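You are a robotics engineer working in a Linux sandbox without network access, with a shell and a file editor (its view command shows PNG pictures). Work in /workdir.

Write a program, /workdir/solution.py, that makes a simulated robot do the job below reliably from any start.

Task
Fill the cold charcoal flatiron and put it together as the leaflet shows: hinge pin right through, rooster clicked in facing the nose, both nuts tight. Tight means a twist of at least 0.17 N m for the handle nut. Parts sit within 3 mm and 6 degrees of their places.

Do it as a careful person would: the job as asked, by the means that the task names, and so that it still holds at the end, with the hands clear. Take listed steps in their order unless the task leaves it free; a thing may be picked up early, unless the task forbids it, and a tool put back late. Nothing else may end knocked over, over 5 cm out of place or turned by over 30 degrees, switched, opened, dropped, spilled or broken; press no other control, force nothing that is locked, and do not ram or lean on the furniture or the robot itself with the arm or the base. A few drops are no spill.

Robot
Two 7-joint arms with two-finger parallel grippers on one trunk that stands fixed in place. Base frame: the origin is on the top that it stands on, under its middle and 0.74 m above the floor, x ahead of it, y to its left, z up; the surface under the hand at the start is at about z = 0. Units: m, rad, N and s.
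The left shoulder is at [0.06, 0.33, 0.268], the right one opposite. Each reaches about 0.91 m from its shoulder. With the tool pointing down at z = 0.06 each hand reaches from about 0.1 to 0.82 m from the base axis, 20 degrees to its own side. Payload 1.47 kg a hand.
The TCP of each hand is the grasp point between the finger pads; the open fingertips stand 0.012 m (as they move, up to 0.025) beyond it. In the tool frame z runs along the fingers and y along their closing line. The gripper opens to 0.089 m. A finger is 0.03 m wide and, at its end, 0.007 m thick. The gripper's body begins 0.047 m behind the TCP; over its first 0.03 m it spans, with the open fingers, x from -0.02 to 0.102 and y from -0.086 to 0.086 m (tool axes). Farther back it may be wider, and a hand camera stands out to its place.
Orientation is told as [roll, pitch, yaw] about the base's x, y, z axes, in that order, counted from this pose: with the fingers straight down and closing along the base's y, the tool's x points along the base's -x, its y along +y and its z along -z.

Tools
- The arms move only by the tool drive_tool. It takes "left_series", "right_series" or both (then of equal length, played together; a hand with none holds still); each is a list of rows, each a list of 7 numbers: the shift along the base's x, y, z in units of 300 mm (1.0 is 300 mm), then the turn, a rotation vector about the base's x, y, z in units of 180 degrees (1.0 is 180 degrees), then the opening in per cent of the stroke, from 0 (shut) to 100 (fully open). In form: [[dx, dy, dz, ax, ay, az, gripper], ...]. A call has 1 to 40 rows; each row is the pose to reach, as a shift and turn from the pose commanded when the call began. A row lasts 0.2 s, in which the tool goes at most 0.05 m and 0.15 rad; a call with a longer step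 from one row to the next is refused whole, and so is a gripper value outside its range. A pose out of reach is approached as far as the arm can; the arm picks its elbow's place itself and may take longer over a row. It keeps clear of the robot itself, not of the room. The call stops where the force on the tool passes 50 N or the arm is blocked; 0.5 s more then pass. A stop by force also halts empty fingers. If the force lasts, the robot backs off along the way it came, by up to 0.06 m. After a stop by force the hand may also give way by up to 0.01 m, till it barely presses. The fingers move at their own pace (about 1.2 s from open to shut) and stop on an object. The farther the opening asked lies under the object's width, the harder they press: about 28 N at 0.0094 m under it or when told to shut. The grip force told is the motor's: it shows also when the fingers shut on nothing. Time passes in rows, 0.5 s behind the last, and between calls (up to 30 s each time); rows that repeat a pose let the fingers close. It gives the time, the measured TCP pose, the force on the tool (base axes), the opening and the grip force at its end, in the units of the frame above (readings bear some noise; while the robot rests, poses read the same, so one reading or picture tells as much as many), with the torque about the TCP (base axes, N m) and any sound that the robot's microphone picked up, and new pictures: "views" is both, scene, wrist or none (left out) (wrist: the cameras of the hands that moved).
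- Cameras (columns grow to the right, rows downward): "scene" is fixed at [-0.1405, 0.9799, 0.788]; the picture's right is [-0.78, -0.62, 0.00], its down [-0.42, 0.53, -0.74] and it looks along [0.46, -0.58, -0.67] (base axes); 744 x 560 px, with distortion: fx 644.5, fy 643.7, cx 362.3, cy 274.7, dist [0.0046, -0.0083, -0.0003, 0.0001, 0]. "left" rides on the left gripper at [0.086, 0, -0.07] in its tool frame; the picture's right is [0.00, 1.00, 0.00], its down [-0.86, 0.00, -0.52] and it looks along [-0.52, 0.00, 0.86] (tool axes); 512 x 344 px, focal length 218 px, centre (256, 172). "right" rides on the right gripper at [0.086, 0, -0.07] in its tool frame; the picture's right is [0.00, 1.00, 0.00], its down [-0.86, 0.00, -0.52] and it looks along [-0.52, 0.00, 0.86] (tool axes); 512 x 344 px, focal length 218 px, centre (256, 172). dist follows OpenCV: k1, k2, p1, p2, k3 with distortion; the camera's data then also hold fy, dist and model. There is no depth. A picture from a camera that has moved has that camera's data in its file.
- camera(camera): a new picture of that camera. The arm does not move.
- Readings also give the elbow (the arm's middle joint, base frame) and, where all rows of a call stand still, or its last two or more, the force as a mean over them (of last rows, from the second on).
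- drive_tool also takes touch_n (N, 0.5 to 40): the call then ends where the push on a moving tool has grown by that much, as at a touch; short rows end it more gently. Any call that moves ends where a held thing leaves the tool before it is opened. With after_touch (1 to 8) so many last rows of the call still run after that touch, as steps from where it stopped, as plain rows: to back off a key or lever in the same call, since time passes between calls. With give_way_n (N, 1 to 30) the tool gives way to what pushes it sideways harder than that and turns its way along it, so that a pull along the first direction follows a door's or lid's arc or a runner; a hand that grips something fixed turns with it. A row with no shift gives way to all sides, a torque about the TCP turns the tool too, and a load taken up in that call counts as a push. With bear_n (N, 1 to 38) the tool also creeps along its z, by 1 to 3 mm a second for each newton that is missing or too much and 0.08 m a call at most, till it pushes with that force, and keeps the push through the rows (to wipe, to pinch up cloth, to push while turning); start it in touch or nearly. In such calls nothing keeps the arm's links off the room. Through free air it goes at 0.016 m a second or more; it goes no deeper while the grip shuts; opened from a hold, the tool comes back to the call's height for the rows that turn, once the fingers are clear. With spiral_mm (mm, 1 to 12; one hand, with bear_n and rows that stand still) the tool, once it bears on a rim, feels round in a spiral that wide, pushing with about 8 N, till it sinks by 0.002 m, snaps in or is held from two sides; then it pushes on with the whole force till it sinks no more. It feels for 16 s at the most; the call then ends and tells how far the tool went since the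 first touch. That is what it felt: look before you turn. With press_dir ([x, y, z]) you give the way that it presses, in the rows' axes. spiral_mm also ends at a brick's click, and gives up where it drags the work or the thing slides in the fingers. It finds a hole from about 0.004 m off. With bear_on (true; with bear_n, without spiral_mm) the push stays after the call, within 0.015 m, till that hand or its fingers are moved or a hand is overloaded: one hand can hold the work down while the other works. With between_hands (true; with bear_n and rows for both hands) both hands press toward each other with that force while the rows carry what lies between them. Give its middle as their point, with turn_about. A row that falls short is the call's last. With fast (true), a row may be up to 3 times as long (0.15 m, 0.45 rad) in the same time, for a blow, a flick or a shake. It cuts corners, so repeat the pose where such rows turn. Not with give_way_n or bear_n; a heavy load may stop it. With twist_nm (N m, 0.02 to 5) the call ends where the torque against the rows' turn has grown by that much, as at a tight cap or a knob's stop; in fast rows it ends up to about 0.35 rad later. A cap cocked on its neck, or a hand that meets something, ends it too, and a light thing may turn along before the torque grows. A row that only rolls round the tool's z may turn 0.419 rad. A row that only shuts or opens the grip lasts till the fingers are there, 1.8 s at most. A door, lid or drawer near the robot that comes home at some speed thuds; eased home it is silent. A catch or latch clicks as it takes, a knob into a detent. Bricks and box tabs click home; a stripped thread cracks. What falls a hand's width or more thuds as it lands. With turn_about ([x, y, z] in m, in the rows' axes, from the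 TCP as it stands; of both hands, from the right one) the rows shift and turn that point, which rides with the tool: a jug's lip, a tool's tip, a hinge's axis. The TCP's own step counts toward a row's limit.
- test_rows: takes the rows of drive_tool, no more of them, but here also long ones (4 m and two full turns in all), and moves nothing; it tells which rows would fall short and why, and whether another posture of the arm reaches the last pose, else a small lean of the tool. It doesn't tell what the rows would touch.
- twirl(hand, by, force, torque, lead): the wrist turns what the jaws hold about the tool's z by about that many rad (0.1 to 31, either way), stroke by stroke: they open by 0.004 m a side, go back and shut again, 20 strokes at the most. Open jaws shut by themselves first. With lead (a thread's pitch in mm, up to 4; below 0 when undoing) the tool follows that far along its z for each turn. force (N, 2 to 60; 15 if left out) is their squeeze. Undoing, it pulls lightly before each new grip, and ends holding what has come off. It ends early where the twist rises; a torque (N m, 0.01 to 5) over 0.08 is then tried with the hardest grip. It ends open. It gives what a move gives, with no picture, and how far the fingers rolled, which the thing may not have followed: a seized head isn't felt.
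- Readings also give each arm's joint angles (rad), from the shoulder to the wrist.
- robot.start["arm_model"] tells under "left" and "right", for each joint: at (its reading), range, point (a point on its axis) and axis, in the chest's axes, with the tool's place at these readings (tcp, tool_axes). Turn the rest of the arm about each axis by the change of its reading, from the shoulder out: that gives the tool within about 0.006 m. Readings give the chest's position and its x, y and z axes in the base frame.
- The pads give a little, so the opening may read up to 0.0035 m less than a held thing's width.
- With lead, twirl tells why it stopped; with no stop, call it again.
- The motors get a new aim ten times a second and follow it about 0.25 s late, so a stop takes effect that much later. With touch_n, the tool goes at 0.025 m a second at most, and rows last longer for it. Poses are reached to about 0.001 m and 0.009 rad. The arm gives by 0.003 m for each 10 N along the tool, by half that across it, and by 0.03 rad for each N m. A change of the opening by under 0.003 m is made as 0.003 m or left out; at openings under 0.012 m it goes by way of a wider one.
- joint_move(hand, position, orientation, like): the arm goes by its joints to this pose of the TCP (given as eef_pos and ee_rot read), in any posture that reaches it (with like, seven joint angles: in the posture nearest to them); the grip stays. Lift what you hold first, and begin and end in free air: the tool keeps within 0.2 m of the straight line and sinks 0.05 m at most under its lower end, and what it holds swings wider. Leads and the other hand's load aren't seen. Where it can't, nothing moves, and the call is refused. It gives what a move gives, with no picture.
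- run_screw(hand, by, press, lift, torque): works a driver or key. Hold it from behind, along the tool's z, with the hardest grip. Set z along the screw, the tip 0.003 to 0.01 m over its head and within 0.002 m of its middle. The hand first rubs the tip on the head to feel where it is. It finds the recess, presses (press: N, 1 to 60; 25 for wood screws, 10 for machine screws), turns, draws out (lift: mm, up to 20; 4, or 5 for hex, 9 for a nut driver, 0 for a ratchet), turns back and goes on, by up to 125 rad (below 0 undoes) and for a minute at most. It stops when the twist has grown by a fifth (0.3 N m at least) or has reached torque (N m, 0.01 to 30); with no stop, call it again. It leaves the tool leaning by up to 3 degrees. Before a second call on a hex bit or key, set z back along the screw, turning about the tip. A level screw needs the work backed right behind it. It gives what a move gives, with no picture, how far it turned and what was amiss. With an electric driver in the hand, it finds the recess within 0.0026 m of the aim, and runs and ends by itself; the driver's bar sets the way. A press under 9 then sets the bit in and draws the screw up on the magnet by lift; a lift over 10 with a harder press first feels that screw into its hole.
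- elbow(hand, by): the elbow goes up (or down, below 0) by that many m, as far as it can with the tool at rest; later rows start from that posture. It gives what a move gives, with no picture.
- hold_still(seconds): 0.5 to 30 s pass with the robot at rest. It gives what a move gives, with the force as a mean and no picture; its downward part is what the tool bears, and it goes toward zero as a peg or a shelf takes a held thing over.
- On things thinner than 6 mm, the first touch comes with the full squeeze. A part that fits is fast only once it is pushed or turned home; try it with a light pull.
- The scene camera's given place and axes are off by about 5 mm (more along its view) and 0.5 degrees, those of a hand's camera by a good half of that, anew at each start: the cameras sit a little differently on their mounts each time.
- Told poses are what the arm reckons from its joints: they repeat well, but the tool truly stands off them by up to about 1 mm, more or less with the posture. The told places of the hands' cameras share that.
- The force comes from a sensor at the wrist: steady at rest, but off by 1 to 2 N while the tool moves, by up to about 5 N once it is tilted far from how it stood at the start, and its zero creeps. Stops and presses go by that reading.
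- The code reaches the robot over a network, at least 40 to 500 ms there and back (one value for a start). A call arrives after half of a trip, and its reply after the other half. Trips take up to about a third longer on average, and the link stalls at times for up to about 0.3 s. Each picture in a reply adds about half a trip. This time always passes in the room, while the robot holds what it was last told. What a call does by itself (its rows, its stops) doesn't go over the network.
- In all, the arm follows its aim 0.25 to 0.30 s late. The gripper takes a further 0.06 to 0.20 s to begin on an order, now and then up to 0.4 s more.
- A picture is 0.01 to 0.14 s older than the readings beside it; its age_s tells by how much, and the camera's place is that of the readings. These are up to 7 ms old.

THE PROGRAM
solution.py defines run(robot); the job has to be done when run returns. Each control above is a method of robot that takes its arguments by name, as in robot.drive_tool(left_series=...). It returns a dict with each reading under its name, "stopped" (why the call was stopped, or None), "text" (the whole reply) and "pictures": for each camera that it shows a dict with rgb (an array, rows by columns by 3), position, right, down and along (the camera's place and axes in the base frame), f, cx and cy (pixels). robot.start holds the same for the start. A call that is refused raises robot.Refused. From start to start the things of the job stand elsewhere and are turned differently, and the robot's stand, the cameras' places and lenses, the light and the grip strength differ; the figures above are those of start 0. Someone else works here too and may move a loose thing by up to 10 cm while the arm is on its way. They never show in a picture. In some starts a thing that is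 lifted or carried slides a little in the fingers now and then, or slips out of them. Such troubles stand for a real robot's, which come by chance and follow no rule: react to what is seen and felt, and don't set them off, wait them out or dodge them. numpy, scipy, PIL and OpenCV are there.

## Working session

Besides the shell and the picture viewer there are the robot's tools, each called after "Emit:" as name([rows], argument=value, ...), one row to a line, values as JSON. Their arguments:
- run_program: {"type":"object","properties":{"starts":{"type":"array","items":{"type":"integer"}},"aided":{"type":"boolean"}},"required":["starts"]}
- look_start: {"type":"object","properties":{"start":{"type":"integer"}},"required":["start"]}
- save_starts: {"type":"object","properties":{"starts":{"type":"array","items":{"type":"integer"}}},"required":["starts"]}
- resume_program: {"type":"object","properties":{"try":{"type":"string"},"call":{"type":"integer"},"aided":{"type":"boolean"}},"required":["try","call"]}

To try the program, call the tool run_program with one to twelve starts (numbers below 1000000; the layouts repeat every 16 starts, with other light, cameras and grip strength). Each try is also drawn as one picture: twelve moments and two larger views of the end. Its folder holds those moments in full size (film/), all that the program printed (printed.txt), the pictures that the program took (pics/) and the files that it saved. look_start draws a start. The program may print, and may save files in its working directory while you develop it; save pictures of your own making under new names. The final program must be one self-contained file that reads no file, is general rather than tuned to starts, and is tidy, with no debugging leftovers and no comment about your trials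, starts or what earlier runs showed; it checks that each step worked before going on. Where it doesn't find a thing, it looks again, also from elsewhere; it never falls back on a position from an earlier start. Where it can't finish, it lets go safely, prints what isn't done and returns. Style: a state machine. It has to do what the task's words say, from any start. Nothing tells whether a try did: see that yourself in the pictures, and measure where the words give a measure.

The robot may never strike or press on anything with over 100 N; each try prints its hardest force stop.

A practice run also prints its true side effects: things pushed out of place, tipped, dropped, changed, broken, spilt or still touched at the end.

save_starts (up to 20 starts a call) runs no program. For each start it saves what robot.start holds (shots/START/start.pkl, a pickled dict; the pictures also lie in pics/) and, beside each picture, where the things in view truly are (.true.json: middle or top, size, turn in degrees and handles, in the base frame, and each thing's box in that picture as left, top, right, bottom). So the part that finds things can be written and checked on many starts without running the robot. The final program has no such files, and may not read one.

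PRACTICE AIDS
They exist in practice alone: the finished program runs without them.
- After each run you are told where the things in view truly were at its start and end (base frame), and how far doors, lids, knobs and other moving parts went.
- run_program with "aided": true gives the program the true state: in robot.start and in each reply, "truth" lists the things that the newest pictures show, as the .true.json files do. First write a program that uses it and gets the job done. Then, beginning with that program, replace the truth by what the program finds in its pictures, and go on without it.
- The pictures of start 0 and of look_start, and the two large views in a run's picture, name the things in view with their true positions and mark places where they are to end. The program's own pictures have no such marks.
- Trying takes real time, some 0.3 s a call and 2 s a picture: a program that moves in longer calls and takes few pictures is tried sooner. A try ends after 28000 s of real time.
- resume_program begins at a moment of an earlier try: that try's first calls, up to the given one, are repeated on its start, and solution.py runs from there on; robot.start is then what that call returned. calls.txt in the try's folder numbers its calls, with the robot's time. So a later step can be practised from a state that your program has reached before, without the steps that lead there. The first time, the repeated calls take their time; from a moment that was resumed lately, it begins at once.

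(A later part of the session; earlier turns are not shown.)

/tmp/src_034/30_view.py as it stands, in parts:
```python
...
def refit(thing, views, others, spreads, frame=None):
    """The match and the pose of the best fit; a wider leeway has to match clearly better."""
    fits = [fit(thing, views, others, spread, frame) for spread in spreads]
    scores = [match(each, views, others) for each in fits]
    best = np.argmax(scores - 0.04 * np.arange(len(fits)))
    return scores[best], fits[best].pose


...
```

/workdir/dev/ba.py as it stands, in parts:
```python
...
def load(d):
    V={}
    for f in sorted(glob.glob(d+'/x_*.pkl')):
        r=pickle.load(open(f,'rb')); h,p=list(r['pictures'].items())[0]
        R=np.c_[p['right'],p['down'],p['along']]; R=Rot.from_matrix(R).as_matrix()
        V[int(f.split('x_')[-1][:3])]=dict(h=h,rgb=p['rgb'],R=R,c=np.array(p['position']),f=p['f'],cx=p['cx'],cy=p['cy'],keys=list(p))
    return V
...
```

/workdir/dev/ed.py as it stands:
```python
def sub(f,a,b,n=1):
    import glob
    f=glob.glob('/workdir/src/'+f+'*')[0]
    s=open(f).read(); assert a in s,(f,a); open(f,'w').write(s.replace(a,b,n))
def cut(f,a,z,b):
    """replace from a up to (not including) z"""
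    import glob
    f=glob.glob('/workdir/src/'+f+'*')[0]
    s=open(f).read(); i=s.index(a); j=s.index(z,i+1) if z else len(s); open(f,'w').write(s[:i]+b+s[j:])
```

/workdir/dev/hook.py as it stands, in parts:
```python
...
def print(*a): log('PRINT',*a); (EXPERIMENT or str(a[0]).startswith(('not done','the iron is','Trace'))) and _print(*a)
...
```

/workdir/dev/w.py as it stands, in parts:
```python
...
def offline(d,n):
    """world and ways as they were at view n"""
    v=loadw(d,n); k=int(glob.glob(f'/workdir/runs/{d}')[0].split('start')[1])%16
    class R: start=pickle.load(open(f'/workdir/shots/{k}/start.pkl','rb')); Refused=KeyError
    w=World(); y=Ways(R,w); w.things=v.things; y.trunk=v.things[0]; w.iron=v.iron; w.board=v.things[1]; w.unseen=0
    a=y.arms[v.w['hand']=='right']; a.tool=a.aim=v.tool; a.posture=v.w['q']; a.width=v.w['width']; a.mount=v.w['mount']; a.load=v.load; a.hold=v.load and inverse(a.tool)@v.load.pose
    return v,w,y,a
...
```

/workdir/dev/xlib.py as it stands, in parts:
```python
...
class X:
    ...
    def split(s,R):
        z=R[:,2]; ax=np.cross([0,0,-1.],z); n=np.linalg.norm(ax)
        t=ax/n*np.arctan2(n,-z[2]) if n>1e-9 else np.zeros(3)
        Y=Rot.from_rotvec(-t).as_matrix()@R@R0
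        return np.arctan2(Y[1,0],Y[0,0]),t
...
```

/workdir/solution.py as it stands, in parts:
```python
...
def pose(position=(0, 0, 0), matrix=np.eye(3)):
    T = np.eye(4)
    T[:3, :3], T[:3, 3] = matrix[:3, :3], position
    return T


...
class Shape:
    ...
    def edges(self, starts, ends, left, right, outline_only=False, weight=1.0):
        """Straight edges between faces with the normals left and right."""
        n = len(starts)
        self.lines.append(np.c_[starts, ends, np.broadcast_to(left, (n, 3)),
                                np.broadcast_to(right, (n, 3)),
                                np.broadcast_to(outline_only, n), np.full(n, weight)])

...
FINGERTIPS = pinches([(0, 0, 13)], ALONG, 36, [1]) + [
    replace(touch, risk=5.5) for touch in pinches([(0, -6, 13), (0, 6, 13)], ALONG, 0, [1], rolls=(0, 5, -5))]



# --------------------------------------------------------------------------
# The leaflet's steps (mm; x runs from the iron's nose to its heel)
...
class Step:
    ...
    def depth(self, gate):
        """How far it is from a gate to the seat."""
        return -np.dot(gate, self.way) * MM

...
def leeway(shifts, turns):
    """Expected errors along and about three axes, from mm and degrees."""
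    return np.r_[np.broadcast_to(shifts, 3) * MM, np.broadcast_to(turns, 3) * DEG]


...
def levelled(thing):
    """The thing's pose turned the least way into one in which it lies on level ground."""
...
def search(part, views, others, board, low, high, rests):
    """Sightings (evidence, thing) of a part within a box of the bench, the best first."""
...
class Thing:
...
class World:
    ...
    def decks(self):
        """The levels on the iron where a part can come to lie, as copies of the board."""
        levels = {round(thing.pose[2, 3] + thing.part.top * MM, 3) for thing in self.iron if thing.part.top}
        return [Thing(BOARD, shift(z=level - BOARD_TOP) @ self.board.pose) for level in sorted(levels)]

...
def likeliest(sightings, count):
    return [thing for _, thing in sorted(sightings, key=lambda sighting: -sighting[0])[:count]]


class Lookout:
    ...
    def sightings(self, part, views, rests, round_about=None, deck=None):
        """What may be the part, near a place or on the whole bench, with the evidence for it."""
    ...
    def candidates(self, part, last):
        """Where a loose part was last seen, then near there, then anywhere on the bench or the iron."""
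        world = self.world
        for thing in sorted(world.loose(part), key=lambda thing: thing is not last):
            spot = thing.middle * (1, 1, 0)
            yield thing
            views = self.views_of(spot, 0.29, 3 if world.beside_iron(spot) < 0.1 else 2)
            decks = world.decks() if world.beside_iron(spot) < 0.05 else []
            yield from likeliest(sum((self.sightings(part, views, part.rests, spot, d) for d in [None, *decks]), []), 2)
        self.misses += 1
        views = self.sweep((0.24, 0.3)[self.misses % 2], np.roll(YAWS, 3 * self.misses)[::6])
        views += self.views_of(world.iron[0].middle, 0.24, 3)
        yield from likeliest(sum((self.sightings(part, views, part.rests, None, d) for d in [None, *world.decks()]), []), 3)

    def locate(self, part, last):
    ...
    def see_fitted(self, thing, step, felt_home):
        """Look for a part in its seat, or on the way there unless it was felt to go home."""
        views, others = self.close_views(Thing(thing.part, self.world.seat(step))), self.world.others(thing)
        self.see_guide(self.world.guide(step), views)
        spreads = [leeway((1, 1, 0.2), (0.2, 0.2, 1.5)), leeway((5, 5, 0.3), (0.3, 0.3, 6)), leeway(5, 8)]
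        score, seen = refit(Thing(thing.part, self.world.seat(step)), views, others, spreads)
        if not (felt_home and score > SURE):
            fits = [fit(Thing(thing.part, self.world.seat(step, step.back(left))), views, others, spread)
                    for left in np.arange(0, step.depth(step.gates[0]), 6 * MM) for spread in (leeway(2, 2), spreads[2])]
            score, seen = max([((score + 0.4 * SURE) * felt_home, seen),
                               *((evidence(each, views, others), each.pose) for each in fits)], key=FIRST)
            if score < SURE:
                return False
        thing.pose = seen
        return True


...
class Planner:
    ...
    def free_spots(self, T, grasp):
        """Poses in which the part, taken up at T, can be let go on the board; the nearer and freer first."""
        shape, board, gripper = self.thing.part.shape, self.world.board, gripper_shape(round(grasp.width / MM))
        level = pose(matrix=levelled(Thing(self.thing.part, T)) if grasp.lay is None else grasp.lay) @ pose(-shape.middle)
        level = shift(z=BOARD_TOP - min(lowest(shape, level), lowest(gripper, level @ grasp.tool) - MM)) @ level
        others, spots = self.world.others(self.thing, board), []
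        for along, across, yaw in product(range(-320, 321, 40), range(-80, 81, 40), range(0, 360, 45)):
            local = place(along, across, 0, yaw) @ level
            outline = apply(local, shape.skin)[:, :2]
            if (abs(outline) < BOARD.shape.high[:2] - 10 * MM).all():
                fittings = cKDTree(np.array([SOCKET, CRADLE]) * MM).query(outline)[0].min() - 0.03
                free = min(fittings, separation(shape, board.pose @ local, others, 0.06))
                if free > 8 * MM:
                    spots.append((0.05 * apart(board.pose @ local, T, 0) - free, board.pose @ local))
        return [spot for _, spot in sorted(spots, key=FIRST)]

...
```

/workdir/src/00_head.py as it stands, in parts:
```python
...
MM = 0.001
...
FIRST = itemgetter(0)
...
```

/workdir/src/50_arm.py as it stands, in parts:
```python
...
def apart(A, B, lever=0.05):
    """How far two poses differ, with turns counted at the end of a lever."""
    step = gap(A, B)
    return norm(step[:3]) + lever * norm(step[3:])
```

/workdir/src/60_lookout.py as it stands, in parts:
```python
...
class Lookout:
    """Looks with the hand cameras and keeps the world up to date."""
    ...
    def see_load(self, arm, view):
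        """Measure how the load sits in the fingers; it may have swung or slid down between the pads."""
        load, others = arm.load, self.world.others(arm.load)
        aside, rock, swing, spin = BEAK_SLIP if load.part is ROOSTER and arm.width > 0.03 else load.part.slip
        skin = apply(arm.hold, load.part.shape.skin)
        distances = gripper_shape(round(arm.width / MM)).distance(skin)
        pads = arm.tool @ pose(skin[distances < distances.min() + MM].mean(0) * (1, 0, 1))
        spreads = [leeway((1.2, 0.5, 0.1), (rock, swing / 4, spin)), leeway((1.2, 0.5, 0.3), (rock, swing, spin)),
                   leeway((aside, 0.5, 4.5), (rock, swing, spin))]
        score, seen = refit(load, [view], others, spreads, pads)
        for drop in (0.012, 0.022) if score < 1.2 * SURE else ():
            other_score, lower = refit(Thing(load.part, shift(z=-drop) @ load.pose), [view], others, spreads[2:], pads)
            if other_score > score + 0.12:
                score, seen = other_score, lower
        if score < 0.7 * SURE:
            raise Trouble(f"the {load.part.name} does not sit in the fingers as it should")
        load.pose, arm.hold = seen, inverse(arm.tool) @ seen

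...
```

```bash
cd /workdir && python - <<'E'
exec(open('dev/ed.py').read())
sub('60','''        for drop in (0.012, 0.022) if score''','''        if apart(seen, load.pose, 0) > 1.4 * MM:    # from the camera, a slide down looks much like one aside
            score, seen = max((score, seen), refit(load, [view], others, spreads[2:], pads), key=FIRST)
        for drop in (0.012, 0.022) if score''')
E
cat > /tmp/t12.py <<'E'
exec(open('/workdir/dev/layouts.py').read())
for r,n in (('060_start101',98),('060_start110',64),('053_start64',38),('037_start63',53),('054_start78',88),('060_start109',29)):
    v,w,y,a=offline(r,n); Lookout(w,y).see_load(a,v)
    print(r,(min((a.load.middle-t['centre'] for t in v.w['truth']),key=norm)*1000).round(1))
E
python /tmp/t12.py; cat src/00_head.py src/10_shape.py; sed -n 1,92p src/20_parts.py
```

```text
060_start101 [0.1 0.9 1.3]
060_start110 [ 0.1 -0.4  0.3]
053_start64 [ 0.3  0.7 -0.4]
037_start63 [ 0.2 -0.7 -0.3]
054_start78 [-0.  -1.3 -0.1]
060_start109 [-0.1 -0.1  0.2]
"""Fill a cold charcoal flatiron and put it together as its leaflet shows."""
from dataclasses import dataclass, field, replace
from functools import cache, cached_property
from itertools import islice, product
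from operator import itemgetter

import cv2
import numpy as np
from scipy.spatial import ConvexHull, cKDTree
from scipy.spatial.transform import Rotation

MM = 0.001
DEG = np.pi / 180
EX, EY, EZ = np.eye(3)
FIRST = itemgetter(0)
HANDS = ("left", "right")
FULL_OPENING = 0.089
ARM_RADIUS = 0.06
FOLD_LIMIT = 3.07       # the elbow bends no farther than this
BENCH = (0.76, 0.39)    # the arms stay this near to the board's middle: along it, and beyond it
THREAD_PITCH = 1.0      # mm
NUT_TORQUE = 0.25       # N m, safely over the 0.17 that is asked
SURE = 0.4              # with this much evidence a thing counts as seen
AWKWARD = 3.0           # postures with more strain than this are a last resort


# --------------------------------------------------------------------------
# Rigid poses (4 x 4 matrices)
# --------------------------------------------------------------------------

def unit(v):
    v = np.asarray(v, float)
    return v / np.maximum(np.linalg.norm(v, axis=-1, keepdims=True), 1e-12)


def norm(v):
    return float(np.linalg.norm(v))


def wrap(angle):
    return (angle + np.pi) % (2 * np.pi) - np.pi


def rotation(vector):
    return cv2.Rodrigues(np.array(vector, float))[0]


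def rotvec(matrix):
    return Rotation.from_matrix(matrix[:3, :3]).as_rotvec()


def pose(position=(0, 0, 0), matrix=np.eye(3)):
    T = np.eye(4)
    T[:3, :3], T[:3, 3] = matrix[:3, :3], position
    return T


def shift(x=0.0, y=0.0, z=0.0):
    return pose((x, y, z))


def turn(axis, angle):
    return pose(matrix=rotation(np.asarray(axis) * angle))


def inverse(T):
    return np.linalg.inv(T)


def apply(T, points):
    return np.asarray(points) @ T[:3, :3].T + T[:3, 3]


def heading(T):
    return np.arctan2(T[1, 0], T[0, 0])


def flat(T, z):
    """The pose T standing level at a height."""
    return pose((*T[:2, 3], z)) @ turn(EZ, heading(T))


def gap(A, B):
    """Shift and rotation vector (outer axes) that lead from pose A to pose B."""
    return np.r_[B[:3, 3] - A[:3, 3], rotvec(B[:3, :3] @ A[:3, :3].T)]


def nudge(T, step):
    """The pose T after a shift and a turn about its own origin (see gap)."""
    return pose(T[:3, 3] + step[:3], rotation(step[3:]) @ T[:3, :3])


# --------------------------------------------------------------------------
# Shapes of the parts (sizes in mm)
# --------------------------------------------------------------------------

def ring(outline, level, axis=2):
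    """A flat outline placed at a level along one axis."""
    return np.roll(np.c_[outline, np.full(len(outline), level)], axis + 1, axis=1) * MM


def circle(radius, centre=(0, 0), corners=20):
    angles = np.arange(corners) * 2 * np.pi / corners
    return np.c_[np.cos(angles), np.sin(angles)] * radius + centre


def oblong(x0, x1, y0, y1):
    return np.array([(x0, y0), (x1, y0), (x1, y1), (x0, y1)], float)


def mirrored(xs, half_widths):
    side = np.c_[xs, half_widths]
    return np.r_[side * (1, -1), side[::-1]]


def rounded_oblong(half_length, half_width, radius):
    angles = np.radians([quarter + angle for quarter in (0, 90, 180, 270) for angle in (0, 30, 60, 90)])
    centres = np.repeat([(1, 1), (-1, 1), (-1, -1), (1, -1)], 4, axis=0) * (half_length - radius, half_width - radius)
    return centres + radius * np.c_[np.cos(angles), np.sin(angles)]


def face_normal(points):
    return unit(np.cross(points, np.roll(points, -1, 0)).sum(0))


def side_normals(low, high):
    return unit(np.cross(np.roll(low + high, -1, 0) - low - high, high - low))


class Shape:
    """Convex solids, which hide and obstruct, and the edges that a camera sees."""

    def __init__(self, spacing=2.5, sheer=0.2):
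        self.spacing = spacing * MM     # between the points along an edge
        self.sheer = sheer * MM         # edges show from this deep in a solid
        self.solids, self.lines = [], []

    def block(self, outline, low, high, axis=2):
        """A solid whose edges are not looked for."""
        self.solids.append(np.r_[ring(outline, low, axis), ring(outline, high, axis)])

    def edges(self, starts, ends, left, right, outline_only=False, weight=1.0):
        """Straight edges between faces with the normals left and right."""
        n = len(starts)
        self.lines.append(np.c_[starts, ends, np.broadcast_to(left, (n, 3)),
                                np.broadcast_to(right, (n, 3)),
                                np.broadcast_to(outline_only, n), np.full(n, weight)])

    def loft(self, low, high, rims=(1, 1), weight=1.0, solid=True):
        """A body between two counter-clockwise rings; rims weighs the rings' edges."""
        up, sides = face_normal(low), side_normals(low, high)
        before = np.roll(sides, 1, 0)
        self.edges(low, high, before, sides, (before * sides).sum(1) > 0.8, weight)
        for points, normal, share in zip((low, high), (-up, up), rims):
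            if share:
                self.edges(points, np.roll(points, -1, 0), normal, sides, weight=weight * share)
        if solid:
            self.solids.append(np.r_[low, high])

    def prism(self, outline, low, high, axis=2, **options):
        self.loft(ring(outline, low, axis), ring(outline, high, axis), **options)

    def cone(self, radii, levels, centre=(0, 0), axis=2, **options):
        self.loft(*(ring(circle(r, centre), z, axis) for r, z in zip(radii, levels)), **options)

    def rounded(self, rings, weight=1.0):
        """A smooth body through a stack of rings; only its outline shows."""
        up, bands = face_normal(rings[0]), [side_normals(low, high) for low, high in zip(rings, rings[1:])]
        for points, below, above in zip(rings, [-up, *bands], [*bands, up]):
            self.edges(points, np.roll(points, -1, 0), below, above, True, weight)
        for low, high, sides in zip(rings, rings[1:], bands):
            self.edges(low, high, np.roll(sides, 1, 0), sides, True, weight)
        self.solids.append(np.vstack(rings))

    def opening(self, outline, level, axis=2, facing=1, weight=1.0):
        """The rim of a hole in a face."""
        points, normal = ring(outline, level, axis), np.eye(3)[axis] * facing
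        self.edges(points, np.roll(points, -1, 0), normal, normal, weight=weight)

    def done(self):
        lines = np.vstack(self.lines)
        spans = lines[:, 3:6] - lines[:, :3]
        lengths = np.linalg.norm(spans, axis=1)
        counts = np.maximum(1, np.round(lengths / self.spacing)).astype(int)
        index = np.repeat(np.arange(len(lines)), counts)
        along = np.concatenate([(np.arange(n) + 0.5) / n for n in counts])
        self.points = lines[index, :3] + spans[index] * along[:, None]
        self.tangents = unit(spans)[index]
        self.left, self.right = lines[index, 6:9], lines[index, 9:12]
        self.outline_only = lines[index, 12] > 0
        self.weights = (lines[:, 13] * lengths / counts / self.spacing)[index]
        hulls = [ConvexHull(solid) for solid in self.solids]
        faces = [np.unique(hull.equations.round(6), axis=0) for hull in hulls]
        self.planes = np.vstack(faces).astype(np.float32)
        self.first_planes = np.cumsum([0] + [len(f) for f in faces[:-1]])
        self.corners = np.vstack(self.solids)
        self.skin = np.r_[self.corners, self.points]
        self.skin = self.skin[np.unique((self.skin / (2 * MM)).round(), axis=0, return_index=True)[1]]
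        self.low, self.high = self.corners.min(0), self.corners.max(0)
        self.middle, self.radius = (self.low + self.high) / 2, norm(self.high - self.low) / 2
        self.centre = np.average([s.mean(0) for s in self.solids], 0, [hull.volume for hull in hulls])
        trials = np.random.default_rng(0).uniform(self.low, self.high, (3000, 3))
        self.inner = trials[self.distance(trials) < -0.5 * MM][:60]
        return self

    def facing(self, eye):
        """The edge points that show from the eye's side (in the shape's frame)."""
        left, right = (((eye - self.points) * normals).sum(1) > 0 for normals in (self.left, self.right))
        return np.flatnonzero(np.where(self.outline_only, left != right, left | right))

    def hides(self, eye, points):
        """Which points are hidden from the eye (both in the shape's frame)."""
        rays, to_middle = points - eye, self.middle - eye
        share = np.clip(rays @ to_middle / (rays * rays).sum(1), 0, 1)
        hidden = np.linalg.norm(rays * share[:, None] - to_middle, axis=1) < self.radius
        if hidden.any():
            height = (self.planes[:, :3] @ eye + self.planes[:, 3] + self.sheer).astype(np.float32)
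            rate = self.planes[:, :3] @ rays[hidden].T.astype(np.float32) + np.float32(1e-12)
            crossing = -height[:, None] / rate
            enter = np.maximum.reduceat(np.where(rate < 0, crossing, 0), self.first_planes)
            leave = np.minimum.reduceat(np.where(rate > 0, crossing, 1), self.first_planes)
            hidden[hidden] = (enter < leave).any(0)
        return hidden

    def distance(self, points):
        """A lower bound on each point's distance; below zero inside."""
        heights = self.planes[:, :3] @ points.T.astype(np.float32) + self.planes[:, 3:]
        return np.maximum.reduceat(heights, self.first_planes).min(0)


SOLE = ([-105.8, -88, -70, -45, -15, 20, 55, 84.3], [0.8, 14.7, 25.8, 36.8, 43.9, 46.9, 46.4, 42.9])
POSTS = (-39.8, 52.2)
NOSE_HOLE = -83.2
HINGE = (71, 95.7)
BOARD_TOP = 9 * MM
SOCKET = (-120, 75)
CRADLE = (155, 80)


def body_shape():
    s = Shape()
    s.prism(mirrored(*SOLE), 0, 62, rims=(0.2, 1), solid=False)
    xs = [-68, -45, -15, 20, 55, 79.4]
    outer = np.interp(xs, *SOLE)
    inner = outer - 5.1 * np.array([1.12, 1.06, 1.01, 1, 1, 1])
    s.opening(mirrored(xs, inner), 62)
    s.opening(circle(4, (NOSE_HOLE, 0)), 62)
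    s.block(mirrored(*SOLE), 0, 12)
    s.block(mirrored(SOLE[0][:3], SOLE[1][:3]), 0, 62)
    s.block(oblong(79.4, 84.3, -42.9, 42.9), 0, 62)
    for side in (1, -1):
        for i in range(5):
            s.block([(xs[j], side * w[j]) for j in (i, i + 1) for w in (inner, outer)], 0, 62)
        faces = sorted((side * 12.9, side * 20.6))
        s.prism(oblong(85.4, 105.2, *faces), 46.6, 81)
        for y, facing in zip(faces, (-1, 1)):
            s.opening(circle(3.7, HINGE), y, 1, facing)
    return s.done()


def lid_shape():
    s = Shape()
    s.prism(mirrored(*SOLE), 5, 11, rims=(0.5, 1))
    s.block(mirrored([-66, -15, 20, 78], [20, 37, 40, 36]), 0, 5)
    for x in POSTS:
        s.prism(circle(9, (x, 0)), 11, 23)
        s.prism(circle(5.5, (x, 0)), 23, 69)
        s.prism(circle(3, (x, 0)), 69, 103, rims=(0, 1))
    s.prism(np.array([(11, 74.4), (22.5, 74.4), (22.5, 104.5), (6.3, 104.5), (6.3, 85.3)]), -12, 12, 1)
    s.opening(circle(5.1, (NOSE_HOLE, 0)), 11)
    return s.done()


def grate_shape():
    s = Shape()
    s.prism(mirrored([-72, -50, -20, 15, 48, 72], [19.9, 30.1, 37, 39.9, 39.4, 36.6]), 6, 10, rims=(0.3, 1))
    s.block(mirrored([-58, 60], [18, 30]), 0, 6)
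    for x in (-34.5, -0.5, 33.5, 67.5):
        s.prism(oblong(x - 2, x + 2, -28, 28), 10, 16, weight=0.2)
    s.prism(oblong(-2.5, 1.5, -12, 12), 16, 36, rims=(0, 1), weight=0.5)
    for x in (-50, -25, -11, 9, 23, 43, 57):
        s.opening(oblong(x - 1.7, x + 1.7, -21, 21), 10, weight=0.5)
    return s.done()


def briquette_shape():
    s = Shape()
    s.prism(circle(13.86, corners=6), -27, 27, 0)
    for side in (1, -1):
        s.opening(circle(3), side * 27, 0, side)
    return s.done()


def pin_shape():
    s = Shape(1)
    s.cone((7, 8), (-30, -29), axis=0, rims=(1, 0))
    s.prism(circle(8), -29, -17, 0, rims=(0, 1))
    s.prism(circle(3.1), -17, 27.2, 0, rims=(0, 0), weight=0.4)
    s.rounded([ring(circle(3.1 * np.cos(a), corners=12), 27.2 + 3 * np.sin(a), 0)
               for a in np.radians([0, 25, 50, 75])], weight=5)
    return s.done()


def rooster_shape():
    s = Shape(1.5)
    outline = np.array([
        (3.5, -3.6), (3.5, 3.7), (9.9, 3.6), (12.4, 8.8), (17.1, 15.5), (24.9, 19), (33.6, 17.9),
        (37.4, 12.9), (34.6, 8.1), (27.1, 5.9), (24.1, 1), (25.9, -3.7), (33, -4.7), (38.1, -4.1),
        (37.8, -6.7), (40.9, -8.9), (37.4, -10.7), (38.9, -13.7), (34.5, -13.8), (31.9, -18.2),
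        (29.3, -13.3), (19.8, -14.7), (12.8, -10.5), (9.9, -3)])
    s.prism(outline[::-1], -3.5, 3.5, 1, solid=False)
    for piece in ([0, 1, 2, 23], [2, 3, 4, 9, 10, 21, 22, 23], [4, 5, 6, 7, 8, 9],
                  [10, 11, 12, 13, 15, 17, 20, 21], [18, 19, 20]):
        s.block(outline[piece], -3.5, 3.5, 1)
    s.prism(circle(9), 0, 3)
    s.prism(circle(3.7), -17, 0, rims=(0, 0))
    s.cone((1.5, 3.7), (-21, -17), rims=(1, 0))
    return s.done()
```

```bash
cd /workdir && sed -n 103,150p src/20_parts.py; sed -n 1,95p src/30_view.py; cat src/40_kin.py; cat src/*.py > /tmp/clean.py; awk 'length>120{print FILENAME": "FNR": "length}' src/*.py; python -m pyflakes /tmp/clean.py 2>&1 | head; python -m pycodestyle --max-line-length=120 /tmp/clean.py 2>&1 | head
```

```text
def handle_shape():
    s = Shape(sheer=2)
    profile = [(4 - 4 * np.sin(a), 4 - 4 * np.cos(a)) for a in np.radians([0, 30, 60, 90])]
    s.rounded([ring(rounded_oblong(66 - inset, 14 - inset, 9 - inset), z)
               for inset, z in profile + [(inset, 22 - z) for inset, z in profile[::-1]]])
    for x in (-46, 46):
        s.opening(circle(3.7, (x, 0)), 20.5, weight=2)
        s.opening(circle(3.7, (x, 0)), 1.5, facing=-1, weight=2)
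    return s.done()


def nut_shape():
    s = Shape(1.5)
    s.prism(circle(12.2), 4, 14)
    s.prism(circle(7.8), 0, 4, rims=(0.5, 0))
    s.opening(circle(7.8), 0, facing=-1, weight=2)
    s.opening(circle(3.2), 14)
    s.opening(circle(3.2), 0, facing=-1)
    return s.done()


def board_shape():
    s = Shape(5)
    s.prism(oblong(-375, 375, -140, 140), 0, 9, rims=(0, 1))
    s.prism(oblong(-12.5, 12.5, -12.5, 12.5) + SOCKET, 9, 33, weight=2)
    s.opening(oblong(-4.5, 4.5, -4.5, 4.5) + SOCKET, 33, weight=4)
    s.block(oblong(-4, 4, -29, -18) + CRADLE, 9, 18)
    s.block(oblong(-6.5, 6.5, -10, 20) + CRADLE, 9, 23)
    return s.done()


def leaflet_shape():
    s = Shape(8)
    sheet = [(-210, -97, 0), (210, -97, 0), (210, 38, 265), (-210, 38, 265)]
    s.loft((np.array(sheet) + (0, 4, -2)) * MM, np.array(sheet) * MM, rims=(0, 1))
    s.block([(0, 0), (38, 250), (97, 0)], -210, 210, 0)
    return s.done()


def columns_shape(shoulders, radii):
    s = Shape(10)
    for centre, radius in zip([*shoulders, np.zeros(3)], [*radii, 50]):
        s.prism(circle(radius, centre[:2] / MM, 16), 0, 280 + 0.75 * radius)
    return s.done()




# --------------------------------------------------------------------------
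# Pictures
# --------------------------------------------------------------------------

CAMERA_MOUNT = shift(0.086, 0, -0.07) @ turn(EY, -0.5435) @ turn(EZ, np.pi / 2)
TINTS = {   # mean and spread of log(red / green), log(green / blue) and log(brightness)
    "blue": ((-0.14, -0.06, 0.15), (0.09, 0.14, 0.8)),
    "coal": ((0.0, 0.0, -0.65), (0.08, 0.12, 0.45)),
    "iron": ((0.0, 0.0, -0.2), (0.08, 0.12, 0.9)),
    "pale": ((0.0, 0.04, 0.4), (0.08, 0.15, 0.7)),
    "rust": ((0.33, 0.28, -0.5), (0.15, 0.17, 0.6)),
    "red": ((0.58, 0.13, -0.2), (0.27, 0.14, 0.8)),
    "brass": ((0.23, 0.92, -0.2), (0.17, 0.38, 1.0))}


def sample(image, uv):
    uv = np.atleast_3d(uv.T).T.astype(np.float32)
    return cv2.remap(image, uv[..., 0], uv[..., 1], cv2.INTER_LINEAR) if uv.size else np.zeros((1, 0))


class View:
    """A hand camera's picture. Its place follows from the tool's pose and the arm's mount."""

    def __init__(self, picture, arm):
        self.rgb, self.focal = np.asarray(picture["rgb"]), picture["f"]
        self.centre = np.array([picture["cx"], picture["cy"]]) - 0.5
        self.arm, self.tool = arm, arm.tool
        self.fingers = gripper_shape(round(arm.width / MM)).solids[:9]

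    @property
    def eye(self):
        return self.tool @ self.arm.mount

    def project(self, points):
        seen = apply(inverse(self.eye), points)
        return seen[..., :2] / np.maximum(seen[..., 2:], 1e-4) * self.focal + self.centre

    def cover(self, solids, T):
        """The pixels that solids at a pose take up."""
        mask = np.zeros(self.rgb.shape[:2], np.uint8)
        for solid in solids:
            corners = np.clip(self.project(apply(T, solid)), -3000, 3000).round().astype(np.int32)
            cv2.fillConvexPoly(mask, cv2.convexHull(corners), 1)
        return mask

    @cached_property
    def clear(self):
        """One where the picture shows the room, zero on the fingers and at its border."""
        mask = 1 - self.cover(self.fingers, self.tool)
        return cv2.erode(mask, np.ones((7, 7), np.uint8), borderValue=0).astype(np.float32)

    @cached_property
    def contrast(self):
        """Brightness and two colour differences, evened out between light and shade."""
        mix = np.array([[0.33, 0.34, 0.33], [1.2, -1.2, 0], [0.5, 0.5, -1]], np.float32)
        return cv2.GaussianBlur(16 * np.sqrt(self.rgb + np.float32(6)) @ mix.T, (0, 0), 0.7)

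    @cached_property
    def colours(self):
        """The measures of TINTS, with the grey fingers as the reference for white."""
        mix = np.array([[1, -1, 0], [0, 1, -1], [0.33, 0.34, 0.33]], np.float32)
        colours = np.log(cv2.GaussianBlur(self.rgb.astype(np.float32), (0, 0), 1) + 8) @ mix.T
        grey = np.median(colours[self.cover(self.fingers[0:8:4], self.tool) > 0], axis=0)
        return colours - np.float32([grey[0], grey[1], np.median(colours[self.clear > 0, 2])])

    def likeness(self, tint, uv):
        mean, spread = np.float32(TINTS[tint])
        return np.exp(-0.5 * (((sample(self.colours, uv) - mean) / spread) ** 2).sum(-1))

    def sees(self, points, things):
        """Which points are in the picture and not behind one of the things."""
        seen = sample(self.clear, self.project(points))[0] > 0.9
        seen[seen] = in_sight(self.eye[:3, 3], points[seen], things)
        return seen

    def share(self, thing, others):
        """How much of a thing the picture can show."""
        return self.sees(thing.inner, others).mean()


# --------------------------------------------------------------------------
# Fitting a shape's edges to pictures
# --------------------------------------------------------------------------

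PROFILE_STEP = 0.5   # pixels
SCATTER = np.r_[np.zeros((1, 6)), np.random.default_rng(0).normal(size=(1500, 6))].astype(np.float32)


def firmness(slope):
    """From a picture's slope to how surely it marks an edge."""
    return slope ** 2 / (slope ** 2 + 9)




# --------------------------------------------------------------------------
# Arm kinematics
# --------------------------------------------------------------------------

def turns(axis, angles):
    """One rotation matrix about the axis for each angle."""
    K = np.cross(np.eye(3), axis)
    angles = np.asarray(angles)[:, None, None]
    return np.eye(3) + np.sin(angles) * K + (1 - np.cos(angles)) * (K @ K)


def times(matrices, vectors):
    return (matrices @ np.asarray(vectors)[..., None])[..., 0]


def angle_about(axis, start, end):
    return np.arctan2(np.cross(start, end) @ axis,
                      (start * end).sum(-1) - (start @ axis) * (end @ axis))


def two_angles(outer, inner, start, end, branch):
    """Turns about two crossed axes that bring start to end; NaN where there are none."""
    known = (end @ outer)[..., None] * outer + (start @ inner)[..., None] * inner
    rest = (end * end).sum(-1) - (known * known).sum(-1)
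    side = branch * np.sqrt(np.where(rest >= 0, rest, np.nan))
    between = known + side[:, None] * np.cross(outer, inner)
    return angle_about(outer, between, end), angle_about(inner, start, between)


class Kinematics:
    """Forward and closed-form inverse kinematics from the robot's own arm model."""

    def __init__(self, reading, hand):
        model = reading["arm_model"][hand]
        chest = pose(reading["chest position"], np.array(reading["chest axes"]).T)
        self.rest = np.array(model["at"])
        self.low, self.high = np.array(model["range"]).T
        self.pivots = apply(chest, model["point"])
        self.axes = unit(model["axis"] @ chest[:3, :3].T)
        self.tool = chest @ pose(model["tcp"], np.array(model["tool_axes"]).T)
        self.shoulder = self.pivots[0]

    def links(self, postures):
        """For each posture the motions of the seven links, then the tool's pose."""
        postures = np.atleast_2d(postures)
        frames = [np.tile(np.eye(4), (len(postures), 1, 1))]
        for axis, pivot, angles in zip(self.axes, self.pivots, (postures - self.rest).T):
            step = frames[0].copy()
            step[:, :3, :3] = turns(axis, angles)
            step[:, :3, 3] = pivot - step[:, :3, :3] @ pivot
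            frames.append(frames[-1] @ step)
        return np.stack(frames[1:] + [frames[-1] @ self.tool], axis=1)

    def postures(self, tool):
        """The postures with elbow and wrist unflipped that reach a pose, sampled along the last joint."""
        a, wrist = self.axes, self.pivots[4]
        last, wrist_branch, shoulder_branch = (g.ravel() for g in np.meshgrid(
            np.linspace(self.low[6], self.high[6], 141) - self.rest[6], (1, -1), (1, -1)))
        whole = tool @ inverse(self.tool)
        R6 = whole[:3, :3] @ turns(a[6], -last)
        reach = apply(whole, self.pivots[6]) + times(R6, wrist - self.pivots[6]) - self.shoulder
        upper, fore = self.shoulder - self.pivots[3], wrist - self.pivots[3]
        cosine = (upper @ upper + fore @ fore - (reach ** 2).sum(1)) / (2 * norm(upper) * norm(fore))
        folded = angle_about(a[3], fore, upper)
        q4 = folded - np.sign(folded) * np.arccos(np.where(abs(cosine) < 1, cosine, np.nan))
        seen = times(turns(a[3], -q4), upper) - fore
        q5, q6 = two_angles(a[4], a[5], times(R6.transpose(0, 2, 1), -reach), seen, wrist_branch)
        R3 = R6 @ (turns(a[3], q4) @ turns(a[4], q5) @ turns(a[5], q6)).transpose(0, 2, 1)
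        q1, q2 = two_angles(a[0], a[1], a[2], times(R3, a[2]), shoulder_branch)
        remainder = (turns(a[0], q1) @ turns(a[1], q2)).transpose(0, 2, 1) @ R3
        q3 = angle_about(a[2], a[1], times(remainder, a[1]))
        middle = (self.low + self.high) / 2
        q = middle + wrap(np.c_[q1, q2, q3, q4, q5, q6, last] + self.rest - middle)
        return q[((q > self.low) & (q < self.high)).all(1) & (abs(q[:, 2:5]) < (1.7, FOLD_LIMIT, 1.7)).all(1)]

    def balls(self, postures):
        """Points along the elbow, forearm and wrist, for each posture."""
        links = self.links(postures)
        elbow, wrist, flange = (times(links[:, i, :3, :3], self.pivots[i]) + links[:, i, :3, 3] for i in (3, 4, 6))
        forearm, tool_axis = times(links[:, 3, :3, :3], self.axes[4]), links[:, 7, :3, 2]
        bend = wrist + forearm * ((elbow - wrist) * forearm).sum(1, keepdims=True)
        return np.stack([elbow, *np.linspace(bend, wrist, 5), flange - 0.097 * tool_axis,
                         flange - 0.03 * tool_axis], axis=1)

    def strain(self, postures):
        """How awkward each posture is: elbow out, wrist twisted, joints near their ends.

        The elbow is best a little to the side to which it has to swing when the arm folds up."""
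        margin = np.minimum(postures - self.low, self.high - postures)
        return (1.5 * (postures[:, 2] + 0.12) ** 2 + 0.4 * postures[:, 4] ** 2
                + np.maximum(0, 1 - margin / 0.25) ** 2 @ (4, 4, 4, 0.7, 4, 4, 5))
src/60_lookout.py: 134: 124
src/60_lookout.py: 197: 121
src/65_plan.py: 105: 122
python3.13: No module named pyflakes
python3.13: No module named pycodestyle
```

```bash
cd /workdir; python - <<'E'
exec(open('dev/ed.py').read())
sub('60','''        yield from likeliest(sum((self.sightings(part, views, part.rests, None, d) for d in [None, *world.decks()]), []), 3)
''','''        decks = world.decks()
        yield from likeliest(sum((self.sightings(part, views, part.rests, None, d) for d in [None, *decks]), []), 3)
''')
sub('60','''                    for left in np.arange(0, step.depth(step.gates[0]), 6 * MM) for spread in (leeway(2, 2), spreads[2])]
''','''                    for left in np.arange(0, step.depth(step.gates[0]), 6 * MM)
                    for spread in (leeway(2, 2), spreads[2])]
''')
sub('65','''        level = pose(matrix=levelled(Thing(self.thing.part, T)) if grasp.lay is None else grasp.lay) @ pose(-shape.middle)
''','''        lay = levelled(Thing(self.thing.part, T)) if grasp.lay is None else grasp.lay
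        level = pose(matrix=lay) @ pose(-shape.middle)
''')
sub('25','''rolls=(0, 5, -5))]



''','''rolls=(0, 5, -5))]


''')
sub('00','''"""Fill a cold charcoal flatiron and put it together as its leaflet shows."""
''','''"""Fill a cold charcoal flatiron and put it together as its leaflet shows.

The hand cameras find the board, the iron and the parts by fitting models of their edges. The state machine
(Job, at the end) then takes the leaflet's steps in order: grate, briquettes, lid, hinge pin, rooster, heat
shield, handle, nuts. Each part is measured in the fingers, felt into its seat and looked at there.
"""
''')
sub('20','''SOLE = ([-105.8, -88, -70, -45, -15, 20, 55, 84.3], [0.8, 14.7, 25.8, 36.8, 43.9, 46.9, 46.4, 42.9])
POSTS = (-39.8, 52.2)
NOSE_HOLE = -83.2
HINGE = (71, 95.7)
BOARD_TOP = 9 * MM
SOCKET = (-120, 75)
CRADLE = (155, 80)
''','''# In the iron's own frame: the outline (x and half widths), the posts' x, the latch hole's x, the hinge's z and x.
SOLE = ([-105.8, -88, -70, -45, -15, 20, 55, 84.3], [0.8, 14.7, 25.8, 36.8, 43.9, 46.9, 46.4, 42.9])
POSTS = (-39.8, 52.2)
NOSE_HOLE = -83.2
HINGE = (71, 95.7)
# In the board's own frame: its top, the block that holds the rooster upright, and the pin's cradle.
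BOARD_TOP = 9 * MM
SOCKET = (-120, 75)
CRADLE = (155, 80)
''')
E
cat > /tmp/lint.py <<'E'
import ast,re,collections
s=open('/workdir/solution.py').read(); t=ast.parse(s)
use=collections.Counter(re.findall(r'[A-Za-z_]\w*',re.sub(r'""".*?"""|#[^\n]*','',s,flags=re.S)))
d=[n.name for n in ast.walk(t) if isinstance(n,(ast.FunctionDef,ast.ClassDef))]+[n.id for n in ast.walk(t) if isinstance(n,ast.Name) and isinstance(n.ctx,ast.Store)]+[n.attr for n in ast.walk(t) if isinstance(n,ast.Attribute) and isinstance(n.ctx,ast.Store)]+[a.asname or a.name for n in ast.walk(t) if isinstance(n,(ast.Import,ast.ImportFrom)) for a in n.names]
print('once',sorted({x for x in d if use[x]<2}))
for f in ast.walk(t):
    if isinstance(f,ast.FunctionDef):
        st={n.id for n in ast.walk(f) if isinstance(n,ast.Name) and isinstance(n.ctx,ast.Store)}|{a.arg for a in f.args.args}; ld={n.id for n in ast.walk(f) if isinstance(n,ast.Name) and isinstance(n.ctx,ast.Load)}
        if st-ld-{'_','self'}: print(f.name,st-ld-{'_','self'})
print('long',[i+1 for i,l in enumerate(s.split('\n')) if len(l)>120],'blank3',s.count('\n\n\n\n'),'trail',len(re.findall(r' \n',s)),'lines',s.count('\n'))
print([l.strip() for l in s.split('\n') if re.search(r'open\(|truth|pickle|print\(|start \d|layout',l)])
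E
cat src/*.py > solution.py; python /tmp/lint.py
```

```text
once ['__post_init__']
long [] blank3 0 trail 0 lines 2268
['print(f"{state.__name__}: {trouble}")', 'print(f"the {arm.hand} arm is not parked: {trouble}")', 'print(f"not done: {undone}" if undone else "the iron is put together")']
```

```bash
cd /workdir && cat src/*.py | cmp - solution.py && python -c "import solution" && cp solution.py data/bak/clean_061.py
```

```text
(no output)
```

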